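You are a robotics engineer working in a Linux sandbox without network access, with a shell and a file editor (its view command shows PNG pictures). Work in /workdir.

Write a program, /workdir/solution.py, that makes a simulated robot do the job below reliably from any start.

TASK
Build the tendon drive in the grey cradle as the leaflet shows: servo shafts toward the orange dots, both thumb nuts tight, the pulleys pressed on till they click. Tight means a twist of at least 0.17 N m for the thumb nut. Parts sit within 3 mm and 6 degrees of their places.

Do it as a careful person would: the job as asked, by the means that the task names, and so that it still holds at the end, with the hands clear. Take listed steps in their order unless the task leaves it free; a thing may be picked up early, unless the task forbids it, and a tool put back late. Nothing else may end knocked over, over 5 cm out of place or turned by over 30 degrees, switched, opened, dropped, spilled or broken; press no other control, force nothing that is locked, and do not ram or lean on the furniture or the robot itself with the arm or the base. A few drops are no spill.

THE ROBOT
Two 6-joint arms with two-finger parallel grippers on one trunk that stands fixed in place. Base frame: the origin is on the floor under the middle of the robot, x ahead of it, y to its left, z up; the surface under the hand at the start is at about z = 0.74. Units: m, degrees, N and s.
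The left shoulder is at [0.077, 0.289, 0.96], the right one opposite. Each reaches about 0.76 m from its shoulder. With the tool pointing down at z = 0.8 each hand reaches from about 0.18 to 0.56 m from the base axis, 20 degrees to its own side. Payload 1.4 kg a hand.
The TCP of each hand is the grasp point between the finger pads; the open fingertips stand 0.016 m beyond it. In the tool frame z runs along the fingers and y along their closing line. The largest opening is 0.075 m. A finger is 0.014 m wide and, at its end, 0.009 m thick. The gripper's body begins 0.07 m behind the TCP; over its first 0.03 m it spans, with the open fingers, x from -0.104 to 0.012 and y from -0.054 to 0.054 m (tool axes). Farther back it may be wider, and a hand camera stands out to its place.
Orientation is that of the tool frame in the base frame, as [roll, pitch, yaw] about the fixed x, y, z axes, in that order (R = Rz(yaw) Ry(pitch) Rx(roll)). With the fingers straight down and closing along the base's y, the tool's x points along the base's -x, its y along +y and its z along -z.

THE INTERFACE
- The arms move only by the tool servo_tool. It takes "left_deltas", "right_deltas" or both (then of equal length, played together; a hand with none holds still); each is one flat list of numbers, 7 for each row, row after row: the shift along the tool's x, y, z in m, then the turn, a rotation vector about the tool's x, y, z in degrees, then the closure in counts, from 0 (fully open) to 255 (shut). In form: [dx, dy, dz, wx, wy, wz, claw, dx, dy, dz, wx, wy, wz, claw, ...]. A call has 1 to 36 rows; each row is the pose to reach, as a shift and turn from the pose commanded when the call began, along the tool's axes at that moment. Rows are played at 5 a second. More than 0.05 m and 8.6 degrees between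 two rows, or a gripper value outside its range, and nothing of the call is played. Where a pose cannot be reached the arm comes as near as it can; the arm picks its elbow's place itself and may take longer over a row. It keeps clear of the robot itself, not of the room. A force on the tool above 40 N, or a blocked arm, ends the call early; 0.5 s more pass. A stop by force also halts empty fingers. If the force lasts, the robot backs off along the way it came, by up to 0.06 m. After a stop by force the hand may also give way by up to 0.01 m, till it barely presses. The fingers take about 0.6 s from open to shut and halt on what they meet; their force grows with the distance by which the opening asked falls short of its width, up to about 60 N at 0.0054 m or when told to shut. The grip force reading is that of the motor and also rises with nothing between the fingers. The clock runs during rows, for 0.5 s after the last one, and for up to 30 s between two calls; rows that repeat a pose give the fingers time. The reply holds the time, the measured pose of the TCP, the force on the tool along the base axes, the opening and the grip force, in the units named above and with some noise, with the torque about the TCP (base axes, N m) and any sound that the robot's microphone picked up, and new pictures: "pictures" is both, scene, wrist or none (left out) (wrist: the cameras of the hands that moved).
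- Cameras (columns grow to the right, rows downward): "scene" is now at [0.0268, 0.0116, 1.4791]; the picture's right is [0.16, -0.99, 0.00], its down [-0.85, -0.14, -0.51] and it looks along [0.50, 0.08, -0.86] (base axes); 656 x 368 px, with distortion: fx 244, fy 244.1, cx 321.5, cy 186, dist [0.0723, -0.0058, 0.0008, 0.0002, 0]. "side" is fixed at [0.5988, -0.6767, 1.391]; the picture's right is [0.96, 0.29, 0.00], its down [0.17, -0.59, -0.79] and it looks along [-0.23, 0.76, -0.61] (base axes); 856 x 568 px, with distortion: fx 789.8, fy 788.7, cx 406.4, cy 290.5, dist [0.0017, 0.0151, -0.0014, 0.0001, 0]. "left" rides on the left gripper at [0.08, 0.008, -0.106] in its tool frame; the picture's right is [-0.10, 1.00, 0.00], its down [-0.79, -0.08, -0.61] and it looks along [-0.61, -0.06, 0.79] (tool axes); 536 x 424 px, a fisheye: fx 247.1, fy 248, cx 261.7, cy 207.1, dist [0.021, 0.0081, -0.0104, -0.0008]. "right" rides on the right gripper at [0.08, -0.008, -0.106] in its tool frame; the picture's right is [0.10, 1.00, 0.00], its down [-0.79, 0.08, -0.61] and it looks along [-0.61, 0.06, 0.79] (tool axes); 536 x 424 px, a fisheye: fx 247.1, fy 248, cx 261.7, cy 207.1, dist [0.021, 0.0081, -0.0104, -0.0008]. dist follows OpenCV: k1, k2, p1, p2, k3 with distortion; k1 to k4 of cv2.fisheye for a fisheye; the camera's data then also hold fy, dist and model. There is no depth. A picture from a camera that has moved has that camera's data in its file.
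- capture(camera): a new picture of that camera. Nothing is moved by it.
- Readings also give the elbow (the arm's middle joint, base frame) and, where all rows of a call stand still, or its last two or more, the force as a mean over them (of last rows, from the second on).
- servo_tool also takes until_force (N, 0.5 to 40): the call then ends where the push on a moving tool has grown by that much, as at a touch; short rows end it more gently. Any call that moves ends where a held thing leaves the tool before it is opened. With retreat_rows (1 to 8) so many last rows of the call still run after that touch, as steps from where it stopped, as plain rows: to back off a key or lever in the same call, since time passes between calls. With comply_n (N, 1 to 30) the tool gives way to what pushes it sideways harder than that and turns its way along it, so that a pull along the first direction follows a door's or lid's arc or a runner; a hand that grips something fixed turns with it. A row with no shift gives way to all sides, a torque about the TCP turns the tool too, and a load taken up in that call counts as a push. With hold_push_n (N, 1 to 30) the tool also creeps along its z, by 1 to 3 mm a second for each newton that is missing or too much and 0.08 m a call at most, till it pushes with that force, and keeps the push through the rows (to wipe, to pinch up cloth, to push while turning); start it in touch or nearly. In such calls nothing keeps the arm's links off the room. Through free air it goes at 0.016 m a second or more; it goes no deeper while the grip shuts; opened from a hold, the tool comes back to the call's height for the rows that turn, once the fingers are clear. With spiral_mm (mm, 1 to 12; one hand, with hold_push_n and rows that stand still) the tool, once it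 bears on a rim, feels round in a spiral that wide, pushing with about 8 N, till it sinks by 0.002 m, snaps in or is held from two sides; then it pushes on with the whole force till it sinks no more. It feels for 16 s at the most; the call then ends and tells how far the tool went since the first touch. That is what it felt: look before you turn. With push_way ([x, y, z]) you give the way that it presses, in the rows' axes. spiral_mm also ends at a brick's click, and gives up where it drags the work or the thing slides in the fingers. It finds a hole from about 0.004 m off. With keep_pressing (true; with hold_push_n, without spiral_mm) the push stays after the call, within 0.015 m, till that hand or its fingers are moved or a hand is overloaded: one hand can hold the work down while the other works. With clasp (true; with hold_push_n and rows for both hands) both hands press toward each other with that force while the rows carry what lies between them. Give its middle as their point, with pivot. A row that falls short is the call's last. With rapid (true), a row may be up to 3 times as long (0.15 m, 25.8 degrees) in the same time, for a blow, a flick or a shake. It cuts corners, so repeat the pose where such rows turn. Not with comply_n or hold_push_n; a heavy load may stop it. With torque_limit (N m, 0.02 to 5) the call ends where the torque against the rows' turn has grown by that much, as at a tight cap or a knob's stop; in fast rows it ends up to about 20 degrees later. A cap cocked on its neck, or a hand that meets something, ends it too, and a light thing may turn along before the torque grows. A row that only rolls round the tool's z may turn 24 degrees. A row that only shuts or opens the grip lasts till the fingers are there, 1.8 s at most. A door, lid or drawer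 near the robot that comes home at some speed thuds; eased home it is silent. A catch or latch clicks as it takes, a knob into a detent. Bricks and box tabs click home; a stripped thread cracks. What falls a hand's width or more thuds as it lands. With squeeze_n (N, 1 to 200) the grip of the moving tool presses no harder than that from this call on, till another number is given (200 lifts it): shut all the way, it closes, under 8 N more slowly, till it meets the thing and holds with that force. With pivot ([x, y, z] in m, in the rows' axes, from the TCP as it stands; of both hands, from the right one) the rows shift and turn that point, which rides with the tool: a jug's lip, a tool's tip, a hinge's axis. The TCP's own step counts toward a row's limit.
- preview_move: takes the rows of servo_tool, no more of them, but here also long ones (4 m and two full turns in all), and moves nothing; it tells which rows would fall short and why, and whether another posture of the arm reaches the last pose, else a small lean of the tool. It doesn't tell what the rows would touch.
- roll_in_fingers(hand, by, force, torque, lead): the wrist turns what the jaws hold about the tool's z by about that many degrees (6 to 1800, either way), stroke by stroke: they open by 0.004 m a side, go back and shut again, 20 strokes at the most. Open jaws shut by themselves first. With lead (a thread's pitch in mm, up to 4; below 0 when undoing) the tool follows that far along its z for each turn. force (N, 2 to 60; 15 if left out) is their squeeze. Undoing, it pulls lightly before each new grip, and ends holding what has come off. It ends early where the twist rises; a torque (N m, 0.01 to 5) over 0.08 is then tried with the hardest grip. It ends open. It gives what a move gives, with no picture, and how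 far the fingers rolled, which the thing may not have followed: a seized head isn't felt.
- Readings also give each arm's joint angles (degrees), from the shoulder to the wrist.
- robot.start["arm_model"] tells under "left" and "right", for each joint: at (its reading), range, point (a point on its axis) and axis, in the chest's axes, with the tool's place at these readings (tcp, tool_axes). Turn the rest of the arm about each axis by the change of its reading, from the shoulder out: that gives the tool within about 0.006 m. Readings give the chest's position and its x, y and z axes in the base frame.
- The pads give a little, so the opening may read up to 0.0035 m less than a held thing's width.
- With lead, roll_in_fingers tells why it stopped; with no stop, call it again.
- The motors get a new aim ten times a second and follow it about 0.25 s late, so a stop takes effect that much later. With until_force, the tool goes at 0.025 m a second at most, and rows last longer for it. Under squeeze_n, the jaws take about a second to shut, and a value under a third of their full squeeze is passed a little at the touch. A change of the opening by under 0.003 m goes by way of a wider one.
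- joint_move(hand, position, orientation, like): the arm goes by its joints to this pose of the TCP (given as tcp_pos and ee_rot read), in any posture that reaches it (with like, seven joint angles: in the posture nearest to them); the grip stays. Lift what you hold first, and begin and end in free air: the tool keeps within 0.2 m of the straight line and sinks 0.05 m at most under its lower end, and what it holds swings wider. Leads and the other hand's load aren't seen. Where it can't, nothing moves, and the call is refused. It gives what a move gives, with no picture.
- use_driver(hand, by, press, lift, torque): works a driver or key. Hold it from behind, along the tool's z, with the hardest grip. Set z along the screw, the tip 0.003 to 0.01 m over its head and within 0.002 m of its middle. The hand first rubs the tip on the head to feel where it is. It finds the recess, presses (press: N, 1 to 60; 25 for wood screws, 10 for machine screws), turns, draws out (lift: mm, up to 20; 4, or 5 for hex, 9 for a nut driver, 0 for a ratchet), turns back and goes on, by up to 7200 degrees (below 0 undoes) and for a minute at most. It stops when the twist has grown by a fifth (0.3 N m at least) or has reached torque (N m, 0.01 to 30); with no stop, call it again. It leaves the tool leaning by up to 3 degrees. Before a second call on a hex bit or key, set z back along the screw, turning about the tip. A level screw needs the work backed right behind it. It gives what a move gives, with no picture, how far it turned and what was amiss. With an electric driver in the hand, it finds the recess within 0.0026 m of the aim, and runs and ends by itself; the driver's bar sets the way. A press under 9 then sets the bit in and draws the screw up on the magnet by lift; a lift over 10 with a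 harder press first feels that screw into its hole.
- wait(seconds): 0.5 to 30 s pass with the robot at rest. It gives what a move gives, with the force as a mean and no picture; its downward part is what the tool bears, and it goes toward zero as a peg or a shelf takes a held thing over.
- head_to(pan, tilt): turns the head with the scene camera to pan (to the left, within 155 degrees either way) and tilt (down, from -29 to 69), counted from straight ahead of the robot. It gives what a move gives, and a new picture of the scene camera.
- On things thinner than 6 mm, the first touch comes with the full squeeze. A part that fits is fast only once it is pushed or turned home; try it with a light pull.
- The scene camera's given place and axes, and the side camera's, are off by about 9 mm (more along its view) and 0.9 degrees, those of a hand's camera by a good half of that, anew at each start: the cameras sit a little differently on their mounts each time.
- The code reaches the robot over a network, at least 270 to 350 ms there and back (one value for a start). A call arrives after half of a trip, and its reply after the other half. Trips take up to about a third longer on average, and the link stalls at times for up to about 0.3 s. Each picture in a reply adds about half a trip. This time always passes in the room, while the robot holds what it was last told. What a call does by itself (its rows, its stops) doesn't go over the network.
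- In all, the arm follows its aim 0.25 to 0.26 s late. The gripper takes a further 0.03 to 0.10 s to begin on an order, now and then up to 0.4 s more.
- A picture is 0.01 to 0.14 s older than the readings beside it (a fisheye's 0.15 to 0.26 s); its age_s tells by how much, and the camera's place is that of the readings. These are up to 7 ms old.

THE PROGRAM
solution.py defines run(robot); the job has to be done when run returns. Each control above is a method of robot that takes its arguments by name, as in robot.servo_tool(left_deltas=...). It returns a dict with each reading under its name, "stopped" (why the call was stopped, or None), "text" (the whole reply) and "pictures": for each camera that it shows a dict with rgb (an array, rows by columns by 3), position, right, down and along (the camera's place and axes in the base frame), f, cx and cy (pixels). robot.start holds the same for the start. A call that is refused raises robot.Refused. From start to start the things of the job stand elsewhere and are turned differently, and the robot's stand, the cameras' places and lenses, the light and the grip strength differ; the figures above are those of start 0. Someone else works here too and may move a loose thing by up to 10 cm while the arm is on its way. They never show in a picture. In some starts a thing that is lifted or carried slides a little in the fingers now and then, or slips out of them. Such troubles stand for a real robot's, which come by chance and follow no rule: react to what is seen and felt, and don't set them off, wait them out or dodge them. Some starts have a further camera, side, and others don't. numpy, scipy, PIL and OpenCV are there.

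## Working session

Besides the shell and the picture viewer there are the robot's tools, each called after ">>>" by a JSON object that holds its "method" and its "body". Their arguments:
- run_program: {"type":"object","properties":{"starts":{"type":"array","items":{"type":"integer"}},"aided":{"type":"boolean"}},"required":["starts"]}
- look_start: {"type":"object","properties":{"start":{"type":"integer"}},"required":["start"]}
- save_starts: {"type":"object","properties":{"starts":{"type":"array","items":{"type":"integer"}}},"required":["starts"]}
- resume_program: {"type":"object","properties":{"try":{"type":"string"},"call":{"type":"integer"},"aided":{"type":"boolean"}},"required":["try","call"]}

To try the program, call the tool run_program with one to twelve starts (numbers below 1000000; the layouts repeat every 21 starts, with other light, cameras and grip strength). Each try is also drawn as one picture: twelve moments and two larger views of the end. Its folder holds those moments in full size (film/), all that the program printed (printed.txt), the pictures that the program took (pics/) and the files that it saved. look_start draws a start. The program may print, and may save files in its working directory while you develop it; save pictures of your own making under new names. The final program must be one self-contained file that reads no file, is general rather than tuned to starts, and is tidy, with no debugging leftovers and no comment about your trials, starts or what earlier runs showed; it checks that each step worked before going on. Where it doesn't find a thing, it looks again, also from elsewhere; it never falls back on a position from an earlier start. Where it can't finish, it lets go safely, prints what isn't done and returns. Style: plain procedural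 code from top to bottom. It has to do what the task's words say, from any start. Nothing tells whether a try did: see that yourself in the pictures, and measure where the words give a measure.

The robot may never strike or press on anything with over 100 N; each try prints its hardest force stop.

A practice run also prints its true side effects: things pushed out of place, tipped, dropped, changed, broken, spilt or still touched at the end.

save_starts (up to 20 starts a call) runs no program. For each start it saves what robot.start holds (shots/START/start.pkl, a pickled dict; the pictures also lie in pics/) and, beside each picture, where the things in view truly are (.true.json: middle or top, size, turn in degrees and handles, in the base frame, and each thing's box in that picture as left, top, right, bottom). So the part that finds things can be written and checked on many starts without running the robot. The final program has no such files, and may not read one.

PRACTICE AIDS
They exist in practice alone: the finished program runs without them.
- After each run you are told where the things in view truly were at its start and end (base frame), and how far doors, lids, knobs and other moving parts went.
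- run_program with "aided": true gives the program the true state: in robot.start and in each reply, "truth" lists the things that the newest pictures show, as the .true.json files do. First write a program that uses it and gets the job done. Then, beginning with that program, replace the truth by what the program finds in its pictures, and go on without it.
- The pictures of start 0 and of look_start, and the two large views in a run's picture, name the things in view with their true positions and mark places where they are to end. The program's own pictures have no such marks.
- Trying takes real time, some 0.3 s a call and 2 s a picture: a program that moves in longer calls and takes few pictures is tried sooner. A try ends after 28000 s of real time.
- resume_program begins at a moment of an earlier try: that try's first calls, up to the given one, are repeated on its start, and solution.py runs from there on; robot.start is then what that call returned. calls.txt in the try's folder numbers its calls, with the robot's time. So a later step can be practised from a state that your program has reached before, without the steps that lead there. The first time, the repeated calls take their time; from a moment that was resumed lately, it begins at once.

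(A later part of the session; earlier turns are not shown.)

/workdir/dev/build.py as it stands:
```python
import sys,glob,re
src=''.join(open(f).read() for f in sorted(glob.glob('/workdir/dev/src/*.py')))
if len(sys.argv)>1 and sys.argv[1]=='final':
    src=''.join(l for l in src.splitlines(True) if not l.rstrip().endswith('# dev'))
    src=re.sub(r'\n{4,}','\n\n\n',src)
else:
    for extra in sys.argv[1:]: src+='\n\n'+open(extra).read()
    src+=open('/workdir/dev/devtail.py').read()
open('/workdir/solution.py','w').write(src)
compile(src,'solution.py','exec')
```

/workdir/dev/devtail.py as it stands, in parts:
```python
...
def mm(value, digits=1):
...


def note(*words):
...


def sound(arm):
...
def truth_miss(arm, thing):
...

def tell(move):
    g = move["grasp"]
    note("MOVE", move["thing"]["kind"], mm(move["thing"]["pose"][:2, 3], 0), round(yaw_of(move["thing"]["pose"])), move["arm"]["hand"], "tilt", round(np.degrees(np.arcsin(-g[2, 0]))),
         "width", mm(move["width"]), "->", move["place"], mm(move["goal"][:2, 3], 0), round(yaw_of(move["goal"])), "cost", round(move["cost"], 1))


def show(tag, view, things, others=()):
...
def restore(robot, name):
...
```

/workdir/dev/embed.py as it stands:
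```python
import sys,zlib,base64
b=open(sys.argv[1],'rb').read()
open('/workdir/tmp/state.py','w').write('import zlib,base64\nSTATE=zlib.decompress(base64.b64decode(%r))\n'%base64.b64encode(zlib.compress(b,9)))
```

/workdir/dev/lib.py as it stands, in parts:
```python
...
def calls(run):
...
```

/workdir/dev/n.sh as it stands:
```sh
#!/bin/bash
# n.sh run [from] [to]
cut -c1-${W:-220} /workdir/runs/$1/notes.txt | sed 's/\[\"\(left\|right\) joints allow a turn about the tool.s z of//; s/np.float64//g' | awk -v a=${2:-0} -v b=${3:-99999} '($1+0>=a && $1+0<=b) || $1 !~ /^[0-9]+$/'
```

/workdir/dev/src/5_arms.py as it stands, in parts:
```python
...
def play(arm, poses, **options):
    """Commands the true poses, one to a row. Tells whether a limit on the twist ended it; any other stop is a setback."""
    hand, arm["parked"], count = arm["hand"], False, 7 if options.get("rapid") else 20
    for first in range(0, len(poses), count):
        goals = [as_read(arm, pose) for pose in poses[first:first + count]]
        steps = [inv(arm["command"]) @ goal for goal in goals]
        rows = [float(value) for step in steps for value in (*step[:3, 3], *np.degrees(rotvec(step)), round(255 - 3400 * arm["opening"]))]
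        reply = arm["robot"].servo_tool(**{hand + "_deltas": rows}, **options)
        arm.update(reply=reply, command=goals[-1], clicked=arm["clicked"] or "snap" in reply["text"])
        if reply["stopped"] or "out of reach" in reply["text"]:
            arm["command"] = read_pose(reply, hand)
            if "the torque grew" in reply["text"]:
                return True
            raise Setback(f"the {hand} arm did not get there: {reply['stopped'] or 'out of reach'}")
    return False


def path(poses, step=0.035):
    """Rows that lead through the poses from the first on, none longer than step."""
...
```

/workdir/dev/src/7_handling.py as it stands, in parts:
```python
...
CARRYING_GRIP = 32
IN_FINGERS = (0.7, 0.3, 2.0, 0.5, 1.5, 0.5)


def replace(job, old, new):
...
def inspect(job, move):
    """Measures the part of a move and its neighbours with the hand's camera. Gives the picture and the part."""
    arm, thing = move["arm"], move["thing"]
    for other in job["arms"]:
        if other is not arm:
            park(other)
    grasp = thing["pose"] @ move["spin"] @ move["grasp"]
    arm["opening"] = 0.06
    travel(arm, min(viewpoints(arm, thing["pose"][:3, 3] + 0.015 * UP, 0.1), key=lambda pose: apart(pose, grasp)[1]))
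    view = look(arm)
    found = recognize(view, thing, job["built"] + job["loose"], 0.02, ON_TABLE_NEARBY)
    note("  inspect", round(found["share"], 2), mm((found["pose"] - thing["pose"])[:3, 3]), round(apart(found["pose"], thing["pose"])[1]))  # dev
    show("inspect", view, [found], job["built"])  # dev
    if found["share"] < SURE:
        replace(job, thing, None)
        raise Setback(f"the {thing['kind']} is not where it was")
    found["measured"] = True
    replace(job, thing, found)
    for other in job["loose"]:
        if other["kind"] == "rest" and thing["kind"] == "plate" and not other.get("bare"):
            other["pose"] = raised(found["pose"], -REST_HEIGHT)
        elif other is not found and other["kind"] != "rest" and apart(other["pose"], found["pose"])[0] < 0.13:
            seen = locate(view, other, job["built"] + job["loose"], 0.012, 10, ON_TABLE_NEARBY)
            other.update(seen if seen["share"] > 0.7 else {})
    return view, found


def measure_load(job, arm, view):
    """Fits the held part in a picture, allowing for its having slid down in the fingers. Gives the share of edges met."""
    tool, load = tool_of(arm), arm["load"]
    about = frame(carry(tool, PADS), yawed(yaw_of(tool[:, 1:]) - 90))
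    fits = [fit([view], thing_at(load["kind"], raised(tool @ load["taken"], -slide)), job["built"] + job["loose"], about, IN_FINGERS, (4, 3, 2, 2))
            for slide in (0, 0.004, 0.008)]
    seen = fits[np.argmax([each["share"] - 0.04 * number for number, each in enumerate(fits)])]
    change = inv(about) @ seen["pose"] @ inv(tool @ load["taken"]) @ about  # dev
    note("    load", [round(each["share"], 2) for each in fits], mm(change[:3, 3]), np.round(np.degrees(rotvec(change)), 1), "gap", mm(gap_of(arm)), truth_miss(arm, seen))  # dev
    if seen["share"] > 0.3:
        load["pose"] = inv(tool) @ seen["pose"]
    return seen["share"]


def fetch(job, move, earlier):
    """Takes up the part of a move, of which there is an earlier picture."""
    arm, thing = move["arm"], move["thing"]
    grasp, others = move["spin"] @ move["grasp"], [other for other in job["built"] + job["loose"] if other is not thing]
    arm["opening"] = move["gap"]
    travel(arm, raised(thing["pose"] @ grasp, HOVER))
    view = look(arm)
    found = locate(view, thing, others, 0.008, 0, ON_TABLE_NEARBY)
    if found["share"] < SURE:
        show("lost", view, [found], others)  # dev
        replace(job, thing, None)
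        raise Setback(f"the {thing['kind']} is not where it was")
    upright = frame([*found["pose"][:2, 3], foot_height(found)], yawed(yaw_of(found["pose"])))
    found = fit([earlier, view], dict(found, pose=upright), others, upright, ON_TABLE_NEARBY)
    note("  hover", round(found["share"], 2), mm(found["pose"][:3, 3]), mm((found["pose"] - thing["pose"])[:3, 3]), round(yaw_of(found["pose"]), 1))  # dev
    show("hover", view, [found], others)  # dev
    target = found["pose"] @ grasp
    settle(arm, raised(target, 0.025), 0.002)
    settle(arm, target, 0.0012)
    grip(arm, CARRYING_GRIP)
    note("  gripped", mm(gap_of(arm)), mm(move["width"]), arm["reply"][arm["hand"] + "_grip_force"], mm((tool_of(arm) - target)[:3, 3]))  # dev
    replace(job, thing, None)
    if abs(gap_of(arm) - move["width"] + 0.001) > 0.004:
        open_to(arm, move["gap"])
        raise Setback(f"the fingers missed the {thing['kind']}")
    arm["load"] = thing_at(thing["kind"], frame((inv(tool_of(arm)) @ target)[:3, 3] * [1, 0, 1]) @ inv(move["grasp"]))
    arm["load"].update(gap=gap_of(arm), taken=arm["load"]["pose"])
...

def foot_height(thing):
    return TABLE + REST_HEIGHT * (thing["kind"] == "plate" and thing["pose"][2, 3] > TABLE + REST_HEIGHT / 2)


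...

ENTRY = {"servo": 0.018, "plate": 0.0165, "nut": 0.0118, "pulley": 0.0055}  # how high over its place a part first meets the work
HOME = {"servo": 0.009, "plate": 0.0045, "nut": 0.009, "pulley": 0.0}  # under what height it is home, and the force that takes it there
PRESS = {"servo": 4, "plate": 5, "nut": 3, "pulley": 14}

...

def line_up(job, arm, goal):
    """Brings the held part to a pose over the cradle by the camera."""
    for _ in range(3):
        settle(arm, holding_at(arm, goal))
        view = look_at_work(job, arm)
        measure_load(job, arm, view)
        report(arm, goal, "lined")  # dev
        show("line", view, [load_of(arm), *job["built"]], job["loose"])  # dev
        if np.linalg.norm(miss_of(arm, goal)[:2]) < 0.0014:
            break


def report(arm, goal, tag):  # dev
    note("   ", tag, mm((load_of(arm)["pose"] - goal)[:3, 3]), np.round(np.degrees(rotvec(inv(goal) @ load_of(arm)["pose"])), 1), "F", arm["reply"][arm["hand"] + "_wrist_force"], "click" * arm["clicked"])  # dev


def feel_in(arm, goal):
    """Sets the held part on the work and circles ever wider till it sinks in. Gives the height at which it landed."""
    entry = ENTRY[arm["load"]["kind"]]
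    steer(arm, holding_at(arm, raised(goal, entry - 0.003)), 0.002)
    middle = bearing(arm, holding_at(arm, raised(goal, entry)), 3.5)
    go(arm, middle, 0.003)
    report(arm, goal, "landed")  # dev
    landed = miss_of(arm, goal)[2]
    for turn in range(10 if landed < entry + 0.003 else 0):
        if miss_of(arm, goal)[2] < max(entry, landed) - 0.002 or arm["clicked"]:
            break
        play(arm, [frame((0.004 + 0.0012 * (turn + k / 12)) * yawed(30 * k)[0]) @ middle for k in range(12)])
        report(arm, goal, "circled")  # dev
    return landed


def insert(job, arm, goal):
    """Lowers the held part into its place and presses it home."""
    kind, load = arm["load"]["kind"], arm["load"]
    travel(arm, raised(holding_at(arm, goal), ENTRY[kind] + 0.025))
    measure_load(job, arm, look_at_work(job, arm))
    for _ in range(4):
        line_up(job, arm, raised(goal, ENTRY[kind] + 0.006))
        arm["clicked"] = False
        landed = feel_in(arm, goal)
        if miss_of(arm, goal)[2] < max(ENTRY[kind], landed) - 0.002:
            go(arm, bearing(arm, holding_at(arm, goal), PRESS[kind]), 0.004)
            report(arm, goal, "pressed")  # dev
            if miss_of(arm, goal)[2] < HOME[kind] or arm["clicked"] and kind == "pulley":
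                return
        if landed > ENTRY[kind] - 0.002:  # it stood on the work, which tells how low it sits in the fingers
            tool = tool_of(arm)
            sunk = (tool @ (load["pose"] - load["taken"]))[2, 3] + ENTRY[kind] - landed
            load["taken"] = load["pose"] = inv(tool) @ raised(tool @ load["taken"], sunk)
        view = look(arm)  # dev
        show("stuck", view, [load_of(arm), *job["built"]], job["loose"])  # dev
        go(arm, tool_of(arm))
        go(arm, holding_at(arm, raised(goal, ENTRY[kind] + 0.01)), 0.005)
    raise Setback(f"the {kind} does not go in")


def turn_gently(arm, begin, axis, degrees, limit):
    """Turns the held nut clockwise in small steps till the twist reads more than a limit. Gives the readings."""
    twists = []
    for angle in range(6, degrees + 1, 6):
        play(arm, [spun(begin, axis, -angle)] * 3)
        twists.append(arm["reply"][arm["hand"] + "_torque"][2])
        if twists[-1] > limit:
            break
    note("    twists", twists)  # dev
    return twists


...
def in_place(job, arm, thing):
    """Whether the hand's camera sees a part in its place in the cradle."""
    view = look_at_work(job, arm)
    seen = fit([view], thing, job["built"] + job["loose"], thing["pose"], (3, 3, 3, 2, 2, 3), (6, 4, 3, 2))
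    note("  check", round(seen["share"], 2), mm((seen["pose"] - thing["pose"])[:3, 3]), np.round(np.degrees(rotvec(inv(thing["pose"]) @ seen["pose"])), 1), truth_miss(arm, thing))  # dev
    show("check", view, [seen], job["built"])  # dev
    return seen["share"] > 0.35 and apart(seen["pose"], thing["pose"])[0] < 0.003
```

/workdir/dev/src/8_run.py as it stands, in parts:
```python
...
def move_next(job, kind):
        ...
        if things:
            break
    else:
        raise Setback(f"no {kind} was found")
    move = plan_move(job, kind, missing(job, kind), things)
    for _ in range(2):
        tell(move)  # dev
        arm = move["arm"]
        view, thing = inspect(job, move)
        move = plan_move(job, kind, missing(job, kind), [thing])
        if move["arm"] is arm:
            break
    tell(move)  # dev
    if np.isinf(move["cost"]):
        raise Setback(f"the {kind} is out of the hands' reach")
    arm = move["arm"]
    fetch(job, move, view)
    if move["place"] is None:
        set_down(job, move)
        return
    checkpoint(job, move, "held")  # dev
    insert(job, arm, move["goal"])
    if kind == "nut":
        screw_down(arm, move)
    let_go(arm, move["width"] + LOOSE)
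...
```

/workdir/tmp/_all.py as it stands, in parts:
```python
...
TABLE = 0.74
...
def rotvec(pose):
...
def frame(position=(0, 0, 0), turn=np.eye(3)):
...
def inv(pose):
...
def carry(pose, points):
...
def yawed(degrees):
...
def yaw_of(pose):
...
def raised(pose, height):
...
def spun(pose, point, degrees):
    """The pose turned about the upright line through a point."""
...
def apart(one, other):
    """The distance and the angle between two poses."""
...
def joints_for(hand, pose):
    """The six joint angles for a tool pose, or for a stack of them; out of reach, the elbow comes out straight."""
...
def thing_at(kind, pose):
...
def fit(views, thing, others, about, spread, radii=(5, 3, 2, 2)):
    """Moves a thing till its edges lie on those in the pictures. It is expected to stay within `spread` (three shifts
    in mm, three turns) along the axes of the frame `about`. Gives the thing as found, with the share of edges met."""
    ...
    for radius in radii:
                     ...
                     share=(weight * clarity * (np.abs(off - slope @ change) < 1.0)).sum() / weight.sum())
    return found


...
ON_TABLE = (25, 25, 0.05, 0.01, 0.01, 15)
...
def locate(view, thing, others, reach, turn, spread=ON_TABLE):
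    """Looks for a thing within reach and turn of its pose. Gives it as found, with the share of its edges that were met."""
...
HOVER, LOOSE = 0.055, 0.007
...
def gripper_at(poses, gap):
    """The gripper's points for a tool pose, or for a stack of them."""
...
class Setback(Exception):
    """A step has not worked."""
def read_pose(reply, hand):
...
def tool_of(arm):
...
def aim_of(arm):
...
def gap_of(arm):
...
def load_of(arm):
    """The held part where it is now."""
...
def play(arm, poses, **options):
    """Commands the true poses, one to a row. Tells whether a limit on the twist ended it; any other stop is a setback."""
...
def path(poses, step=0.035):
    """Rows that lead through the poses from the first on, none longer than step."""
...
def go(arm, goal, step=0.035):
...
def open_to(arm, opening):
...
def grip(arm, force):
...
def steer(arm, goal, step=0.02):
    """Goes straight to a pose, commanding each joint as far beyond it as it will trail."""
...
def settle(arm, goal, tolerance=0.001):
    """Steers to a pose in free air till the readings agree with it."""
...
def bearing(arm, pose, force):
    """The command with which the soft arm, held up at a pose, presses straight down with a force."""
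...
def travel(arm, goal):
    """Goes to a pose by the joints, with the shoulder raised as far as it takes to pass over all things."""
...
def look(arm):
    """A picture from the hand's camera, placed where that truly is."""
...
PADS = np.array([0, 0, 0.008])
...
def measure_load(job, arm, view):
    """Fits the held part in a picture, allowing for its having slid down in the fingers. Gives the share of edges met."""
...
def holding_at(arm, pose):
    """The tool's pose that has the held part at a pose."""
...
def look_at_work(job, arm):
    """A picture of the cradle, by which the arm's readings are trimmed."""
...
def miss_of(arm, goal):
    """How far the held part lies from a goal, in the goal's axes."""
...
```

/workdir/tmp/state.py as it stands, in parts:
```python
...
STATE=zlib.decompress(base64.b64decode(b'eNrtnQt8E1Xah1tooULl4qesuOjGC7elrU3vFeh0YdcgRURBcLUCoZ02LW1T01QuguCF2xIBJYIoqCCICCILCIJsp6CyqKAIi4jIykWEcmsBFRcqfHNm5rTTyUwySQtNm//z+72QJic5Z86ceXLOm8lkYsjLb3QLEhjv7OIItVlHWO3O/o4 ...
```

```bash
cd /workdir; python3 dev/embed.py runs/019_start15/state270.pkl; cat > dev/x6.py <<'E'
def refit(job, arm):
    view = look_at_work(job, arm)
    tool, load = tool_of(arm), arm["load"]
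    about = frame(carry(tool, PADS), yawed(yaw_of(tool[:, 1:]) - 90))
    seen = fit([view], load_of(arm), job["built"] + job["loose"], about, (2, 0.5, 0.1, 0.1, 0.3, 0.1), (4, 3, 2, 2))
    load["pose"] = inv(tool) @ seen["pose"]
    return truth_miss(arm, seen)


def run(robot):
    job, move = restore(robot, STATE)
    arm, goal, entry = move["arm"], move["goal"], 0.0118
    travel(arm, raised(holding_at(arm, goal), entry + 0.025))
    measure_load(job, arm, look_at_work(job, arm))
    rng = np.random.default_rng(1)
    for trial in range(26):
        offset = rng.uniform(-0.002, 0.002, 3) * [1, 1, 0] if trial else np.array([0.003, 0.002, 0])
        target = frame(offset) @ goal
        settle(arm, holding_at(arm, raised(target, entry + 0.004)), 0.0015)
        a = refit(job, arm)
        before = mm((load_of(arm)["pose"] - goal)[:3, 3])
        go(arm, bearing(arm, holding_at(arm, frame(before * [1e-3, 1e-3, 0]) @ raised(goal, entry)), 2.5), 0.003)
        blind = mm((load_of(arm)["pose"] - goal)[:3, 3])
        b = refit(job, arm)
        note("TAP", before, "blind", blind, "seen", mm((load_of(arm)["pose"] - goal)[:3, 3]), a[3:], "|", b[3:])
        if trial == 0:
            tool = tool_of(arm)
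            arm["load"]["pose"] = inv(tool) @ raised(load_of(arm)["pose"], entry - miss_of(arm, goal)[2])
        go(arm, holding_at(arm, raised(target, entry + 0.006)), 0.006)
E
python3 dev/build.py tmp/state.py dev/x6.py
```

```text
(no output)
```

>>> {"method": "resume_program", "body": {"try": "019_start15", "call": 270, "aided": true}}

```text
start 15: the program ran to its end; ended at 843 s after 185 calls; force stops 0; side effects: wh nut0 is still touched; picture: runs/020_start15/film.png
truly, at the start (base frame, m): servo middle [0.333, 0.161, 0.765], turned -169.0 degrees; servo middle [0.508, 0.256, 0.765], turned 58.0 degrees; servo middle [0.35, 0.312, 0.765], turned -156.0 degrees; clamp plate middle [0.575, 0.0, 0.756], turned -89.0 degrees; thumb nut middle [0.52, 0.153, 0.746], turned -7.0 degrees; thumb nut middle [0.441, 0.197, 0.746], turned 149.0 degrees; tendon pulley middle [0.364, -0.111, 0.747], turned -64.0 degrees; tendon pulley middle [0.402, -0.252, 0.747], turned -78.0 degrees; tendon pulley middle [0.48, -0.119, 0.747], turned -133.0 degrees; plate rest middle [0.575, 0.0, 0.747], turned -89.0 degrees
truly, at the end (base frame, m): servo middle [0.436, 0.012, 0.771], turned -90.0 degrees; servo middle [0.436, 0.05, 0.771], turned 90.0 degrees; servo middle [0.436, 0.088, 0.771], turned -90.0 degrees; clamp plate middle [0.436, 0.051, 0.786], turned -90.0 degrees; thumb nut middle [0.437, -0.035, 0.808], turned 64.0 degrees; thumb nut middle [0.436, 0.135, 0.794], turned 23.0 degrees; tendon pulley middle [0.364, -0.111, 0.747], turned -64.0 degrees; tendon pulley middle [0.402, -0.252, 0.747], turned -78.0 degrees; tendon pulley middle [0.48, -0.119, 0.747], turned -133.0 degrees; plate rest middle [0.575, 0.0, 0.747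], turned -89.0 degrees; leaflet middle [0.785, 0.149, 0.873], turned -93.0 degrees; folded orange t-shirt middle [0.466, -0.487, 0.792], turned -90.0 degrees
calls 185 sim 842.4 real 307 cpu 26
```

```bash
cd /workdir; dev/n.sh 020_start15 | grep TAP | sed 's/  */ /g; s/\[ /[/g; s/tilt /t/g' | cut -c1-200
```

```text
9 569s TAP [2.1 2. 15. ] blind [2. 2.1 14.1] seen [2.2 1.9 14.3] [-1.9 -1. 3. ] true [4. -82. 59.5] t3 | [-1.9 -1. 2.3] true [4. -82. 59.5] t3
15 579s TAP [2. 4.5 15.7] blind [1.2 6.4 11.8] seen [0.9 5.4 11.7] [-0. 0.6 -0.3] true [2. -81. 63.5] t3 | [-0.2 0.4 -0.3] true [1. -80. 59.5] t3
20 587s TAP [2.2 -0.1 16.1] blind [0.8 1.5 5.9] seen [0.2 0.5 5.9] [0.1 -0. 0.1] true [2. -85. 63.5] t3 | [0.2 0.5 -0.1] true [0. -85. 53.5] t0
28 598s TAP [-0.5 1. 11. ] blind [-0.2 0.4 6.3] seen [0.1 0.3 6.2] [0.5 -0.1 0. ] true [-1. -84. 58.5] t0 | [0. 0.3 0.2] true [0. -85. 53.5] t0
36 611s TAP [-4.9 2.8 12.6] blind [-6.1 4.2 10.9] seen [-5.7 3.5 11.6] [0.1 0.6 -0.4] true [-5. -83. 60.5] t0 | [0.2 0.4 -0.4] true [-6. -82. 59.5] t0
42 620s TAP [-1.9 1. 14.9] blind [-3.9 1.9 10.8] seen [-3.1 2.1 11.6] [0.1 -0. -0.1] true [-2. -84. 62.5] t0 | [-0.1 0. -0.4] true [-3. -83. 59.5] t0
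47 628s TAP [-0.5 -0.3 14.1] blind [-0.4 0.6 6.1] seen [-0. 0.4 6.2] [-0.5 0.7 0.1] true [0. -86. 61.5] t0 | [-0. 0.3 0.2] true [0. -85. 53.5] t0
54 639s TAP [-1.8 0.2 14.7] blind [-2.1 1.6 11.4] seen [-2.3 0.4 11.5] [-0.8 0.2 0.7] true [-1. -85. 61.5] t0 | [-0.3 0.3 -0.5] true [-2. -85. 59.5] t0
60 648s TAP [-0.8 0.6 16.5] blind [-1.6 1.3 11.8] seen [-1.4 1.3 11.6] [-0.8 0.5 -0.5] true [0. -85. 64.5] t0 | [-0.4 0.2 -0.4] true [-1. -84. 59.5] t0
66 658s TAP [0.4 1.2 14.1] blind [-0.9 0.3 5.6] seen [-0.1 0.3 6.1] [-0.6 0.2 0.1] true [1. -84. 61.5] t0 | [-0.1 0.3 0.1] true [0. -85. 53.5] t0
74 670s TAP [-2.6 0.9 14.9] blind [-4.2 2.2 11.5] seen [-3.9 2.1 11.8] [-0.6 -0.2 -0.1] true [-2. -84. 62.5] t0 | [0.1 0. -0.2] true [-4. -83. 59.5] t0
80 680s TAP [-0.1 -1.6 15.1] blind [-0.4 0.5 6.5] seen [-0.4 0.3 6.5] [-0.1 0.4 0.1] true [0. -87. 62.5] t1 | [-0.3 0.2 0.5] true [0. -85. 53.5] t0
87 690s TAP [0.3 -0.5 15.6] blind [-1.6 0.4 5.9] seen [-0.3 0.1 6.5] [-0.6 0.5 -0.4] true [1. -86. 63.5] t1 | [-0.3 0.1 0.5] true [0. -85. 53.5] t0
95 702s TAP [-2.4 2. 12.8] blind [-2.3 2.8 11.7] seen [-2.3 2.2 11.8] [-0.4 -0. 0.8] true [-2. -83. 59.5] t1 | [-0.4 0.2 -0.2] true [-2. -83. 59.5] t1
101 711s TAP [-0.9 0.6 15.6] blind [-2.4 1.8 11.5] seen [-2. 1.7 11.8] [-0.9 -0.4 0.6] true [0. -84. 62.5] t1 | [-0. -0.3 -0.2] true [-2. -83. 59.5] t1
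109 723s TAP [-1. -0.1 12.4] blind [-0.5 0.3 5.9] seen [-0.2 0.2 6.3] [-0.9 -0.2 0.4] true [0. -85. 59.5] t0 | [-0.2 0.2 0.3] true [0. -85. 53.5] t0
116 734s TAP [-0.9 0.6 15.9] blind [-1.8 2. 11.7] seen [-2. 1.7 11.9] [-1. -0.4 0.9] true [0. -84. 62.5] t1 | [-1. -0.4 -0.1] true [-1. -83. 59.5] t0
124 747s TAP [0.7 -0.7 16.1] blind [-0.7 -0.3 7. ] seen [-0.4 0.2 6.5] [-0.3 0.3 0.1] true [1. -86. 63.5] t1 | [-0.3 0.1 0.5] true [0. -85. 53.5] t0
132 758s TAP [-1.4 1. 11.9] blind [-0.8 0.6 6.6] seen [-0.5 -0.2 6.6] [-0.4 -0.1 -0.1] true [-1. -84. 59.5] t0 | [-0.5 -0.2 0.6] true [0. -85. 53.5] t0
140 771s TAP [-1.8 -1. 18.2] blind [-3.5 -0.2 11.5] seen [-2.9 0. 12.2] [-0.8 -0. 1.2] true [-1. -86. 64.5] t0 | [-0.8 -0.1 0.2] true [-2. -85. 59.5] t0
146 781s TAP [0.8 1. 14.3] blind [-0.3 1.8 11.9] seen [0.1 2.6 12.2] [-0.2 0. 0.3] true [1. -84. 61.5] t0 | [-0.9 -0.4 0.2] true [1. -82. 59.5] t0
153 792s TAP [-0.9 -1.5 15.5] blind [-0.7 -0.4 6.9] seen [-0.7 -0.2 6.9] [-0.8 -0.6 0.5] true [0. -86. 62.5] t0 | [-0.7 -0.3 0.9] true [0. -85. 53.5] t0
161 804s TAP [0.1 1.6 13.1] blind [-0.6 1.9 12.1] seen [-0.3 2.1 12.5] [-0.9 -0.4 1.1] true [1. -83. 59.5] t0 | [-1.3 0.1 0.5] true [1. -83. 59.5] t0
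168 816s TAP [-1. 1.8 15.5] blind [-1.4 2.2 12.2] seen [-1.4 2.3 12.5] [-1. -0.2 0.5] true [0. -83. 62.5] t0 | [-0.5 -0.7 0.5] true [-1. -82. 59.5] t0
176 828s TAP [0.2 -0.2 16.6] blind [-0.2 0.9 6.5] seen [-0.7 -0.1 6.8] [-0.8 -0.2 0.6] true [1. -85. 63.5] t0 | [-0.6 -0.1 0.8] true [0. -85. 53.5] t0
184 840s TAP [1.3 -1.8 13.4] blind [0.3 -1.8 12.2] seen [0.9 -1.5 12.6] [-0.7 -0.8 0.4] true [2. -86. 60.5] t1 | [-1. -0.5 0.6] true [2. -86. 59.5] t1
```

```bash
cd /workdir; python3 dev/embed.py runs/019_start5/state328.pkl; cat > dev/x7.py <<'E'
def nut_yaw(arm, goal):
    look(arm)
    return [t["yaw"] for t in arm["reply"].get("truth", []) if t["name"] == "thumb nut" and abs(t["centre"][1] - goal[1, 3]) < 0.03]


def run(robot):
    job, move = restore(robot, STATE)
    arm, goal = move["arm"], move["goal"]
    arm.update(reply=robot.start, command=read_pose(robot.start, arm["hand"]), load=None)
    look_at_work(job, arm)
    note("start", nut_yaw(arm, goal))
    axis = goal[:3, 3]
    begin = raised(goal @ move["grasp"], 0.003)
    for force in (50, 200):
        open_to(arm, 0.034)
        note("open", nut_yaw(arm, goal))
        go(arm, begin)
        steer(arm, begin)
        grip(arm, force)
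        note("gripped", nut_yaw(arm, goal), mm(gap_of(arm)), arm["reply"]["left_grip_force"], mm((tool_of(arm) - begin)[:3, 3]))
        start = aim_of(arm)
        for angle in range(6, 80, 6):
            play(arm, [spun(start, axis, -angle)] * 3)
            first = arm["reply"]["left_torque"]
            note(angle, first, nut_yaw(arm, goal), arm["reply"]["left_torque"][2], arm["reply"]["left_wrist_force"], mm(gap_of(arm)), arm["reply"]["left_grip_force"], np.round(joints_for("left", arm["command"]) - joints_for("left", read_pose(arm["reply"], "left")), 2), sound(arm)[1:])
    open_to(arm, 0.034)
    note("open", nut_yaw(arm, goal))
E
python3 dev/build.py tmp/state.py dev/x7.py
```

```text
(no output)
```

>>> {"method": "resume_program", "body": {"try": "019_start5", "call": 426, "aided": true}}

```text
start 5: the program ran to its end; ended at 999 s after 69 calls; force stops 0; side effects: wh nut0 on the floor; picture: runs/021_start5/film.png
truly, at the start (base frame, m): servo middle [0.457, 0.302, 0.765], turned 28.0 degrees; servo middle [0.536, 0.24, 0.765], turned 73.0 degrees; servo middle [0.496, 0.152, 0.765], turned 101.0 degrees; clamp plate middle [0.576, -0.049, 0.756], turned -57.0 degrees; thumb nut middle [0.362, -0.018, 0.746], turned 147.0 degrees; thumb nut middle [0.382, -0.171, 0.746], turned -100.0 degrees; tendon pulley middle [0.336, 0.093, 0.747], turned 36.0 degrees; tendon pulley middle [0.514, -0.185, 0.747], turned 33.0 degrees; tendon pulley middle [0.605, -0.221, 0.747], turned 69.0 degrees; plate rest middle [0.576, -0.049, 0.747], turned -57.0 degrees
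truly, at the end (base frame, m): servo middle [0.436, 0.0, 0.771], turned 90.0 degrees; servo middle [0.436, -0.038, 0.771], turned -90.0 degrees; servo middle [0.436, 0.038, 0.771], turned -90.0 degrees; clamp plate middle [0.436, 0.001, 0.786], turned -90.0 degrees; thumb nut middle [0.332, 0.414, 0.006], turned 49.0 degrees; thumb nut middle [0.436, -0.085, 0.794], turned -37.0 degrees; tendon pulley middle [0.336, 0.093, 0.747], turned 36.0 degrees; tendon pulley middle [0.514, -0.185, 0.747], turned 33.0 degrees; tendon pulley middle [0.605, -0.221, 0.747], turned 69.0 degrees; plate rest middle [0.576, -0.049, 0.747], turned -57.0 degrees; leaflet middle [0.815, -0.049, 0.873], turned -106.0 degrees
calls 69 sim 998.7 real 80 cpu 4
```

```bash
cd /workdir; dev/n.sh 021_start5 | cut -c1-200; dev/n.sh 019_start5 405 442 | grep stroke
```

```text
1 900s     work 0.72 [-1.3 -0.4  0.8] [-0.1 -0.   0.1]
2 902s start []
4 904s open []
9 915s gripped [] 5.2 56.5 [-0.3  1.8 -0.4]
11 918s 6 [0.03, -0.07, 0.2] [] 0.18 [-0.9, 0.9, -0.2] 5.2 55.4 [ 0.07  0.29 -0.19 -0.41 -0.61 -0.5 ] []
13 920s 12 [0.03, -0.05, 0.29] [] 0.26 [-1.2, 0.0, 0.3] 5.2 55.4 [ 0.06  0.28 -0.2  -0.43 -0.56 -1.01] []
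15 923s 18 [0.06, -0.06, 0.22] [] 0.2 [0.0, -1.6, -0.2] 5.2 56.3 [ 0.2   0.33 -0.26 -0.22 -0.41 -0.65] []
17 926s 24 [0.13, -0.01, 0.33] [] 0.18 [1.9, -0.3, 0.4] 5.3 56.0 [ 0.09  0.18 -0.02 -0.28 -0.51 -0.56] []
19 929s 30 [0.08, 0.06, 0.14] [] 0.17 [-0.1, -0.6, -0.5] 5.2 56.3 [ 0.17  0.23 -0.1  -0.08 -0.46 -0.27] []
21 931s 36 [0.08, -0.04, 0.15] [] 0.17 [0.9, -1.1, -0.1] 5.2 56.3 [ 0.17  0.31 -0.24  0.06 -0.49 -0.65] []
23 934s 42 [0.09, 0.04, 0.27] [] 0.28 [0.7, -0.5, 0.1] 5.2 55.9 [ 0.22  0.16  0.03 -0.17 -0.46 -0.92] []
25 937s 48 [0.07, 0.07, 0.25] [] 0.27 [-1.6, 0.1, -0.9] 5.2 56.2 [ 0.24  0.21 -0.07  0.02 -0.4  -0.79] []
27 940s 54 [-0.1, -0.02, 0.25] [] 0.2 [-1.0, 0.4, 0.4] 5.3 56.4 [ 0.28  0.29 -0.16  0.23 -0.38 -0.74] []
29 942s 60 [0.1, 0.16, 0.16] [] 0.21 [-0.6, -0.9, -0.5] 5.2 56.0 [ 0.28  0.18  0.    0.22 -0.27 -0.53] []
31 945s 66 [0.07, 0.12, 0.18] [] 0.18 [3.1, -1.3, 0.4] 5.2 56.0 [ 0.33  0.35 -0.27  0.62 -0.16 -0.56] []
33 948s 72 [0.01, 0.14, 0.24] [] 0.28 [-2.0, 0.8, 1.3] 5.2 55.6 [ 0.37  0.22  0.02  0.36 -0.14 -1.03] []
35 950s 78 [0.03, 0.03, 0.25] [] 0.26 [0.4, -0.6, -0.4] 5.2 56.1 [ 0.34  0.17  0.12  0.43 -0.11 -0.66] []
37 953s open []
41 960s gripped [] 5.2 56.0 [-0.5  1.7  0.6]
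43 963s 6 [0.06, 0.02, 0.19] [] 0.16 [-0.9, 0.1, 0.9] 5.2 56.4 [ 0.19  0.38 -0.12 -0.04 -0.72 -0.64] []
45 966s 12 [0.04, 0.05, 0.21] [] 0.26 [0.0, -1.8, -0.8] 5.2 56.0 [ 0.15  0.3   0.03 -0.15 -0.81 -1.19] []
47 969s 18 [0.03, 0.01, 0.23] [] 0.24 [0.5, -1.2, -0.1] 5.2 56.1 [ 0.18  0.34 -0.03  0.09 -0.71 -0.83] []
49 971s 24 [0.1, 0.03, 0.14] [] 0.21 [2.3, -1.8, 0.3] 5.3 56.1 [ 0.22  0.31  0.01  0.27 -0.64 -0.47] []
51 974s 30 [0.04, -0.07, 0.21] [] 0.15 [1.1, -0.9, 0.4] 5.2 55.4 [ 0.24  0.23  0.16  0.14 -0.57 -0.46] []
53 977s 36 [0.04, 0.07, 0.18] [] 0.22 [-0.7, 0.4, -0.4] 5.2 56.5 [ 0.35  0.3  -0.    0.36 -0.53 -0.54] []
55 980s 42 [0.08, 0.08, 0.3] [] 0.3 [-1.3, 0.5, 0.2] 5.2 56.2 [ 0.29  0.26  0.08  0.31 -0.51 -1.  ] []
57 982s 48 [0.11, 0.1, 0.24] [] 0.25 [0.4, -1.9, 0.1] 5.2 56.3 [ 0.31  0.18  0.22  0.28 -0.45 -1.08] []
59 985s 54 [0.06, -0.02, 0.25] [] 0.26 [-1.0, 0.4, 0.0] 5.3 56.3 [ 0.31  0.23  0.15  0.45 -0.28 -0.88] []
61 988s 60 [-0.1, -0.02, 0.16] [] 0.19 [2.5, -2.0, 0.8] 5.2 56.1 [ 0.26  0.35 -0.06  0.85 -0.28 -0.61] []
63 990s 66 [0.04, 0.08, 0.19] [] 0.19 [0.2, -1.0, -0.2] 5.2 55.7 [ 0.2   0.32 -0.09  0.98 -0.32 -0.77] []
65 993s 72 [0.09, 0.11, 0.25] [] 0.27 [0.6, -0.9, 0.0] 5.2 56.0 [ 0.25  0.33 -0.11  1.01 -0.12 -1.43] []
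67 996s 78 [0.05, 0.02, 0.27] [] 0.25 [0.8, -0.9, -0.9] 5.3 55.6 [ 0.2   0.14  0.24  0.77 -0.14 -1.1 ] []
69 999s open []
406 847s     stroke 210 211 False 0.09 23.4 [-0.8  0.5 -2.9]
413 860s     stroke 210 211 False 0.12 23.5 [-0.9  1.  -3.3]
420 875s     stroke 210 209 False 0.19 23.8 [-0.1 -0.4 -1.9]
426 885s     stroke 210 29 True -0.06 23.4 [-1.3 -2.1 -2. ]
```

```bash
cd /workdir; python3 - <<'E'
import sys;sys.path.insert(0,'/workdir/dev')
from lib import *
C=calls('019_start15');r=C[350]['reply'];print([l for l in r['text'].split('\n') if 'reach' in l],r['left_joint angles'],C[349]['reply']['left_joint angles'])
E
python3 - <<'E'
H='/workdir/dev/src/7_handling.py'
s=open(H).read()
a=s.index('def measure_load');b=s.index('def foot_height')
s=s[:a]+'''def measure_load(job, arm, view):
    """Fits the held part in a picture. Till it has touched the work, it may have slid down in the fingers."""
    tool, load = tool_of(arm), arm["load"]
    about = frame(carry(tool, PADS), yawed(yaw_of(tool[:, 1:]) - 90))
    spread, slides = (AFTER_TOUCH, [0]) if load["touched"] else (IN_FINGERS, [0, 0.004, 0.008])
    fits = [fit([view], thing_at(load["kind"], raised(tool @ load["taken"], -slide)), job["built"] + job["loose"], about, spread, (4, 3, 2, 2))
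            for slide in slides]
    seen = fits[np.argmax([each["share"] - 10 * slide for each, slide in zip(fits, slides)])]
    change = inv(about) @ seen["pose"] @ inv(tool @ load["taken"]) @ about  # dev
    note("    load", [round(each["share"], 2) for each in fits], mm(change[:3, 3]), np.round(np.degrees(rotvec(change)), 1), "gap", mm(gap_of(arm)), truth_miss(arm, seen))  # dev
    if seen["share"] > 0.3:
        load["pose"] = inv(tool) @ seen["pose"]


def touch_table(arm, pose):
    """Sets the open fingertips lightly on the table under a pose, and trims the arm's readings by that."""
    on_table = raised(pose, TABLE - gripper_at(pose, gap_of(arm))[:, 2].min())
    steer(arm, on_table, 0.005)
    go(arm, bearing(arm, on_table, 3.5), 0.004)
    error = gripper_at(tool_of(arm), gap_of(arm))[:, 2].min() - TABLE
    note("    table", mm(error), arm["reply"][arm["hand"] + "_wrist_force"])  # dev
    arm["trim"] = raised(arm["trim"], -error)
    go(arm, raised(tool_of(arm), 0.005))


def sight(job, arm, thing, others, spread):
    """Measures a loose part anew from close by."""
    view = look(arm)
    found = locate(view, thing, others, 0.008, 0, spread)
    note("  sight", round(found["share"], 2), mm((found["pose"] - thing["pose"])[:3, 3]), round(apart(found["pose"], thing["pose"])[1], 1), truth_miss(arm, found))  # dev
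    show("sight", view, [found], others)  # dev
    if found["share"] < 0.45:
        raise Setback(f"the {thing['kind']} is not where it was")
    return dict(found, pose=frame(found["pose"][:3, 3], yawed(yaw_of(found["pose"]))))


def fetch(job, move):
    """Takes up the part of a move."""
    arm, thing, grasp = move["arm"], move["thing"], move["spin"] @ move["grasp"]
    replace(job, thing, None)
    others = job["built"] + job["loose"]
    thing = dict(thing, pose=raised(thing["pose"], foot_height(thing) - thing["pose"][2, 3]))
    arm["opening"] = move["gap"]
    travel(arm, raised(thing["pose"] @ grasp, HOVER))
    thing = sight(job, arm, thing, others, ON_TABLE)
    settle(arm, raised(thing["pose"] @ grasp, 0.02), 0.002)
    if gripper_at(thing["pose"] @ grasp, move["gap"])[:, 2].min() < TABLE + 0.005:
        touch_table(arm, thing["pose"] @ grasp)
    else:
        steer(arm, raised(thing["pose"] @ grasp, 0.003), 0.008)
    thing = sight(job, arm, thing, others, ON_TABLE)
    target = thing["pose"] @ grasp
    settle(arm, target, 0.0012)
    grip(arm, CARRYING_GRIP)
    note("  gripped", mm(gap_of(arm)), mm(move["width"]), arm["reply"][arm["hand"] + "_grip_force"], mm((tool_of(arm) - target)[:3, 3]))  # dev
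    if abs(gap_of(arm) - move["width"] + 0.001) > 0.004:
        raise Setback(f"the fingers missed the {thing['kind']}")
    taken = frame((inv(tool_of(arm)) @ target)[:3, 3] * [1, 0, 1]) @ inv(move["grasp"])
    arm["load"] = dict(thing_at(thing["kind"], taken), taken=taken, touched=False)
    for other in job["loose"]:
        other["bare"] = other.get("bare") or thing["kind"] == "plate"
    go(arm, raised(aim_of(arm), HOVER), 0.015)


'''+s[b:]
s=s.replace("IN_FINGERS = (0.7, 0.3, 2.0, 0.5, 1.5, 0.5)","IN_FINGERS = (0.7, 0.3, 2.0, 0.5, 1.5, 0.5)\nAFTER_TOUCH = (2.0, 0.5, 0.2, 0.5, 1.5, 0.5)")
s=s.replace('''Gives the picture and the part."""''','''Gives the part."""''').replace("    return view, found\n","    return found\n")
s=s.replace('"nut": 0.0118, "pulley": 0.0055}','"nut": 0.0117, "pulley": 0.006}').replace('"pulley": 14}','"pulley": 16}')
a=s.index('def line_up');b=s.index('def report')
s=s[:a]+s[b:]
a=s.index('def feel_in');b=s.index('def turn_gently')
s=s[:a]+'''def insert(job, arm, goal):
    """Lowers the held part into its place and presses it home. Where it lands on the work instead, that
    tells how low it sits in the fingers, and the camera tells how to aim better."""
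    kind, load, aim = arm["load"]["kind"], arm["load"], goal
    entry = ENTRY[kind]
    travel(arm, raised(holding_at(arm, goal), entry + 0.025))
    measure_load(job, arm, look_at_work(job, arm))
    steer(arm, holding_at(arm, raised(goal, entry + 0.008)))
    measure_load(job, arm, look_at_work(job, arm))
    for _ in range(12):
        settle(arm, holding_at(arm, raised(aim, entry + 0.004)))
        report(arm, goal, "lined")  # dev
        arm["clicked"] = False
        steer(arm, holding_at(arm, raised(aim, entry - 0.003)), 0.003)
        go(arm, bearing(arm, holding_at(arm, raised(aim, entry)), 3), 0.004)
        report(arm, goal, "landed")  # dev
        landed = miss_of(arm, goal)[2]
        if landed < entry - 0.003 or kind == "pulley":
            go(arm, bearing(arm, holding_at(arm, goal), PRESS[kind]), 0.005)
            report(arm, goal, "pressed")  # dev
            if miss_of(arm, goal)[2] < HOME[kind] and np.linalg.norm(miss_of(arm, goal)[:2]) < 0.005 or arm["clicked"] and kind == "pulley":
                return
            go(arm, bearing(arm, holding_at(arm, raised(aim, entry)), 2), 0.008)
        load["taken"] = load["pose"] = inv(tool_of(arm)) @ raised(load_of(arm)["pose"], entry - miss_of(arm, goal)[2])
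        load["touched"] = True
        view = look_at_work(job, arm)
        measure_load(job, arm, view)
        report(arm, goal, "stuck")  # dev
        show("stuck", view, [load_of(arm), *job["built"]], job["loose"])  # dev
        aim = goal @ frame(np.clip(0.5 * ((inv(goal) @ aim)[:3, 3] - miss_of(arm, goal)), -0.0012, 0.0012) * [1, 1, 0])
        go(arm, raised(tool_of(arm), 0.009), 0.008)
    raise Setback(f"the {kind} does not go in")


'''+s[b:]
s=s.replace('''        if twists[-1] > limit:
            break
    note("    twists", twists)  # dev
''','''        yaws.append(true_yaw(arm, axis) if limit < 9 else 0)  # dev
        if twists[-1] > limit:
            break
    note("    twists", twists, yaws)  # dev
''').replace("    twists = []\n","    twists = []\n    yaws = [true_yaw(arm, axis)]  # dev\n")
s=s.replace('''    return seen["share"] > 0.35''','''    note("    yaw", true_yaw(arm, thing["pose"][:3, 3], False))  # dev
    return seen["share"] > 0.35''')
open(H,'w').write(s)
R='/workdir/dev/src/8_run.py'
s=open(R).read()
s=s.replace("view, thing = inspect(job, move)","thing = inspect(job, move)").replace("fetch(job, move, view)","fetch(job, move)")
open(R,'w').write(s)
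D='/workdir/dev/devtail.py'
s=open(D).read()
s=s.replace("def tell(move):",'''def true_yaw(arm, axis, new=True):
    if "truth" not in arm["robot"].start:
        return 0
    if new:
        look(arm)
    return ([round(t["yaw"]) for t in arm["reply"].get("truth", []) if t["name"] == "thumb nut" and abs(t["centre"][1] - axis[1]) < 0.03 and t["centre"][2] > 0.78] + [None])[0]


def tell(move):''')
open(D,'w').write(s)
E
python3 dev/build.py
```

```text
['left hand out of reach, approached as far as the arm can: row 3 (row 3: joint 4 at its end (1 is at the shoulder); short by 0.007 m and 0.0 degrees)'] [40.4, 66.8, 0.0, 27.3, 87.3, 102.2, 89.3] [40.6, 66.5, 0.0, 35.7, 79.7, 102.2, 89.3]
```

```bash
cd /workdir; python3 - <<'E'
A='/workdir/dev/src/5_arms.py'
s=open(A).read()
old=s[s.index('        if reply["stopped"] or "out of reach"'):s.index('    return False\n')]
s=s.replace(old,'''        if reply["stopped"] or "out of reach" in reply["text"]:
            arm["command"] = read_pose(reply, hand)
            distance, angle = apart(arm["command"], goals[-1])
            note("    SHORT", mm(distance), round(angle, 1), sound(arm)[1:])  # dev
            if "the torque grew" in reply["text"]:
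                return True
            if reply["stopped"] or distance > 0.02 or angle > 5:
                raise Setback(f"the {hand} arm did not get there: {reply['stopped'] or 'out of reach'}")
''')
open(A,'w').write(s)
E
python3 dev/build.py
```

```text
(no output)
```

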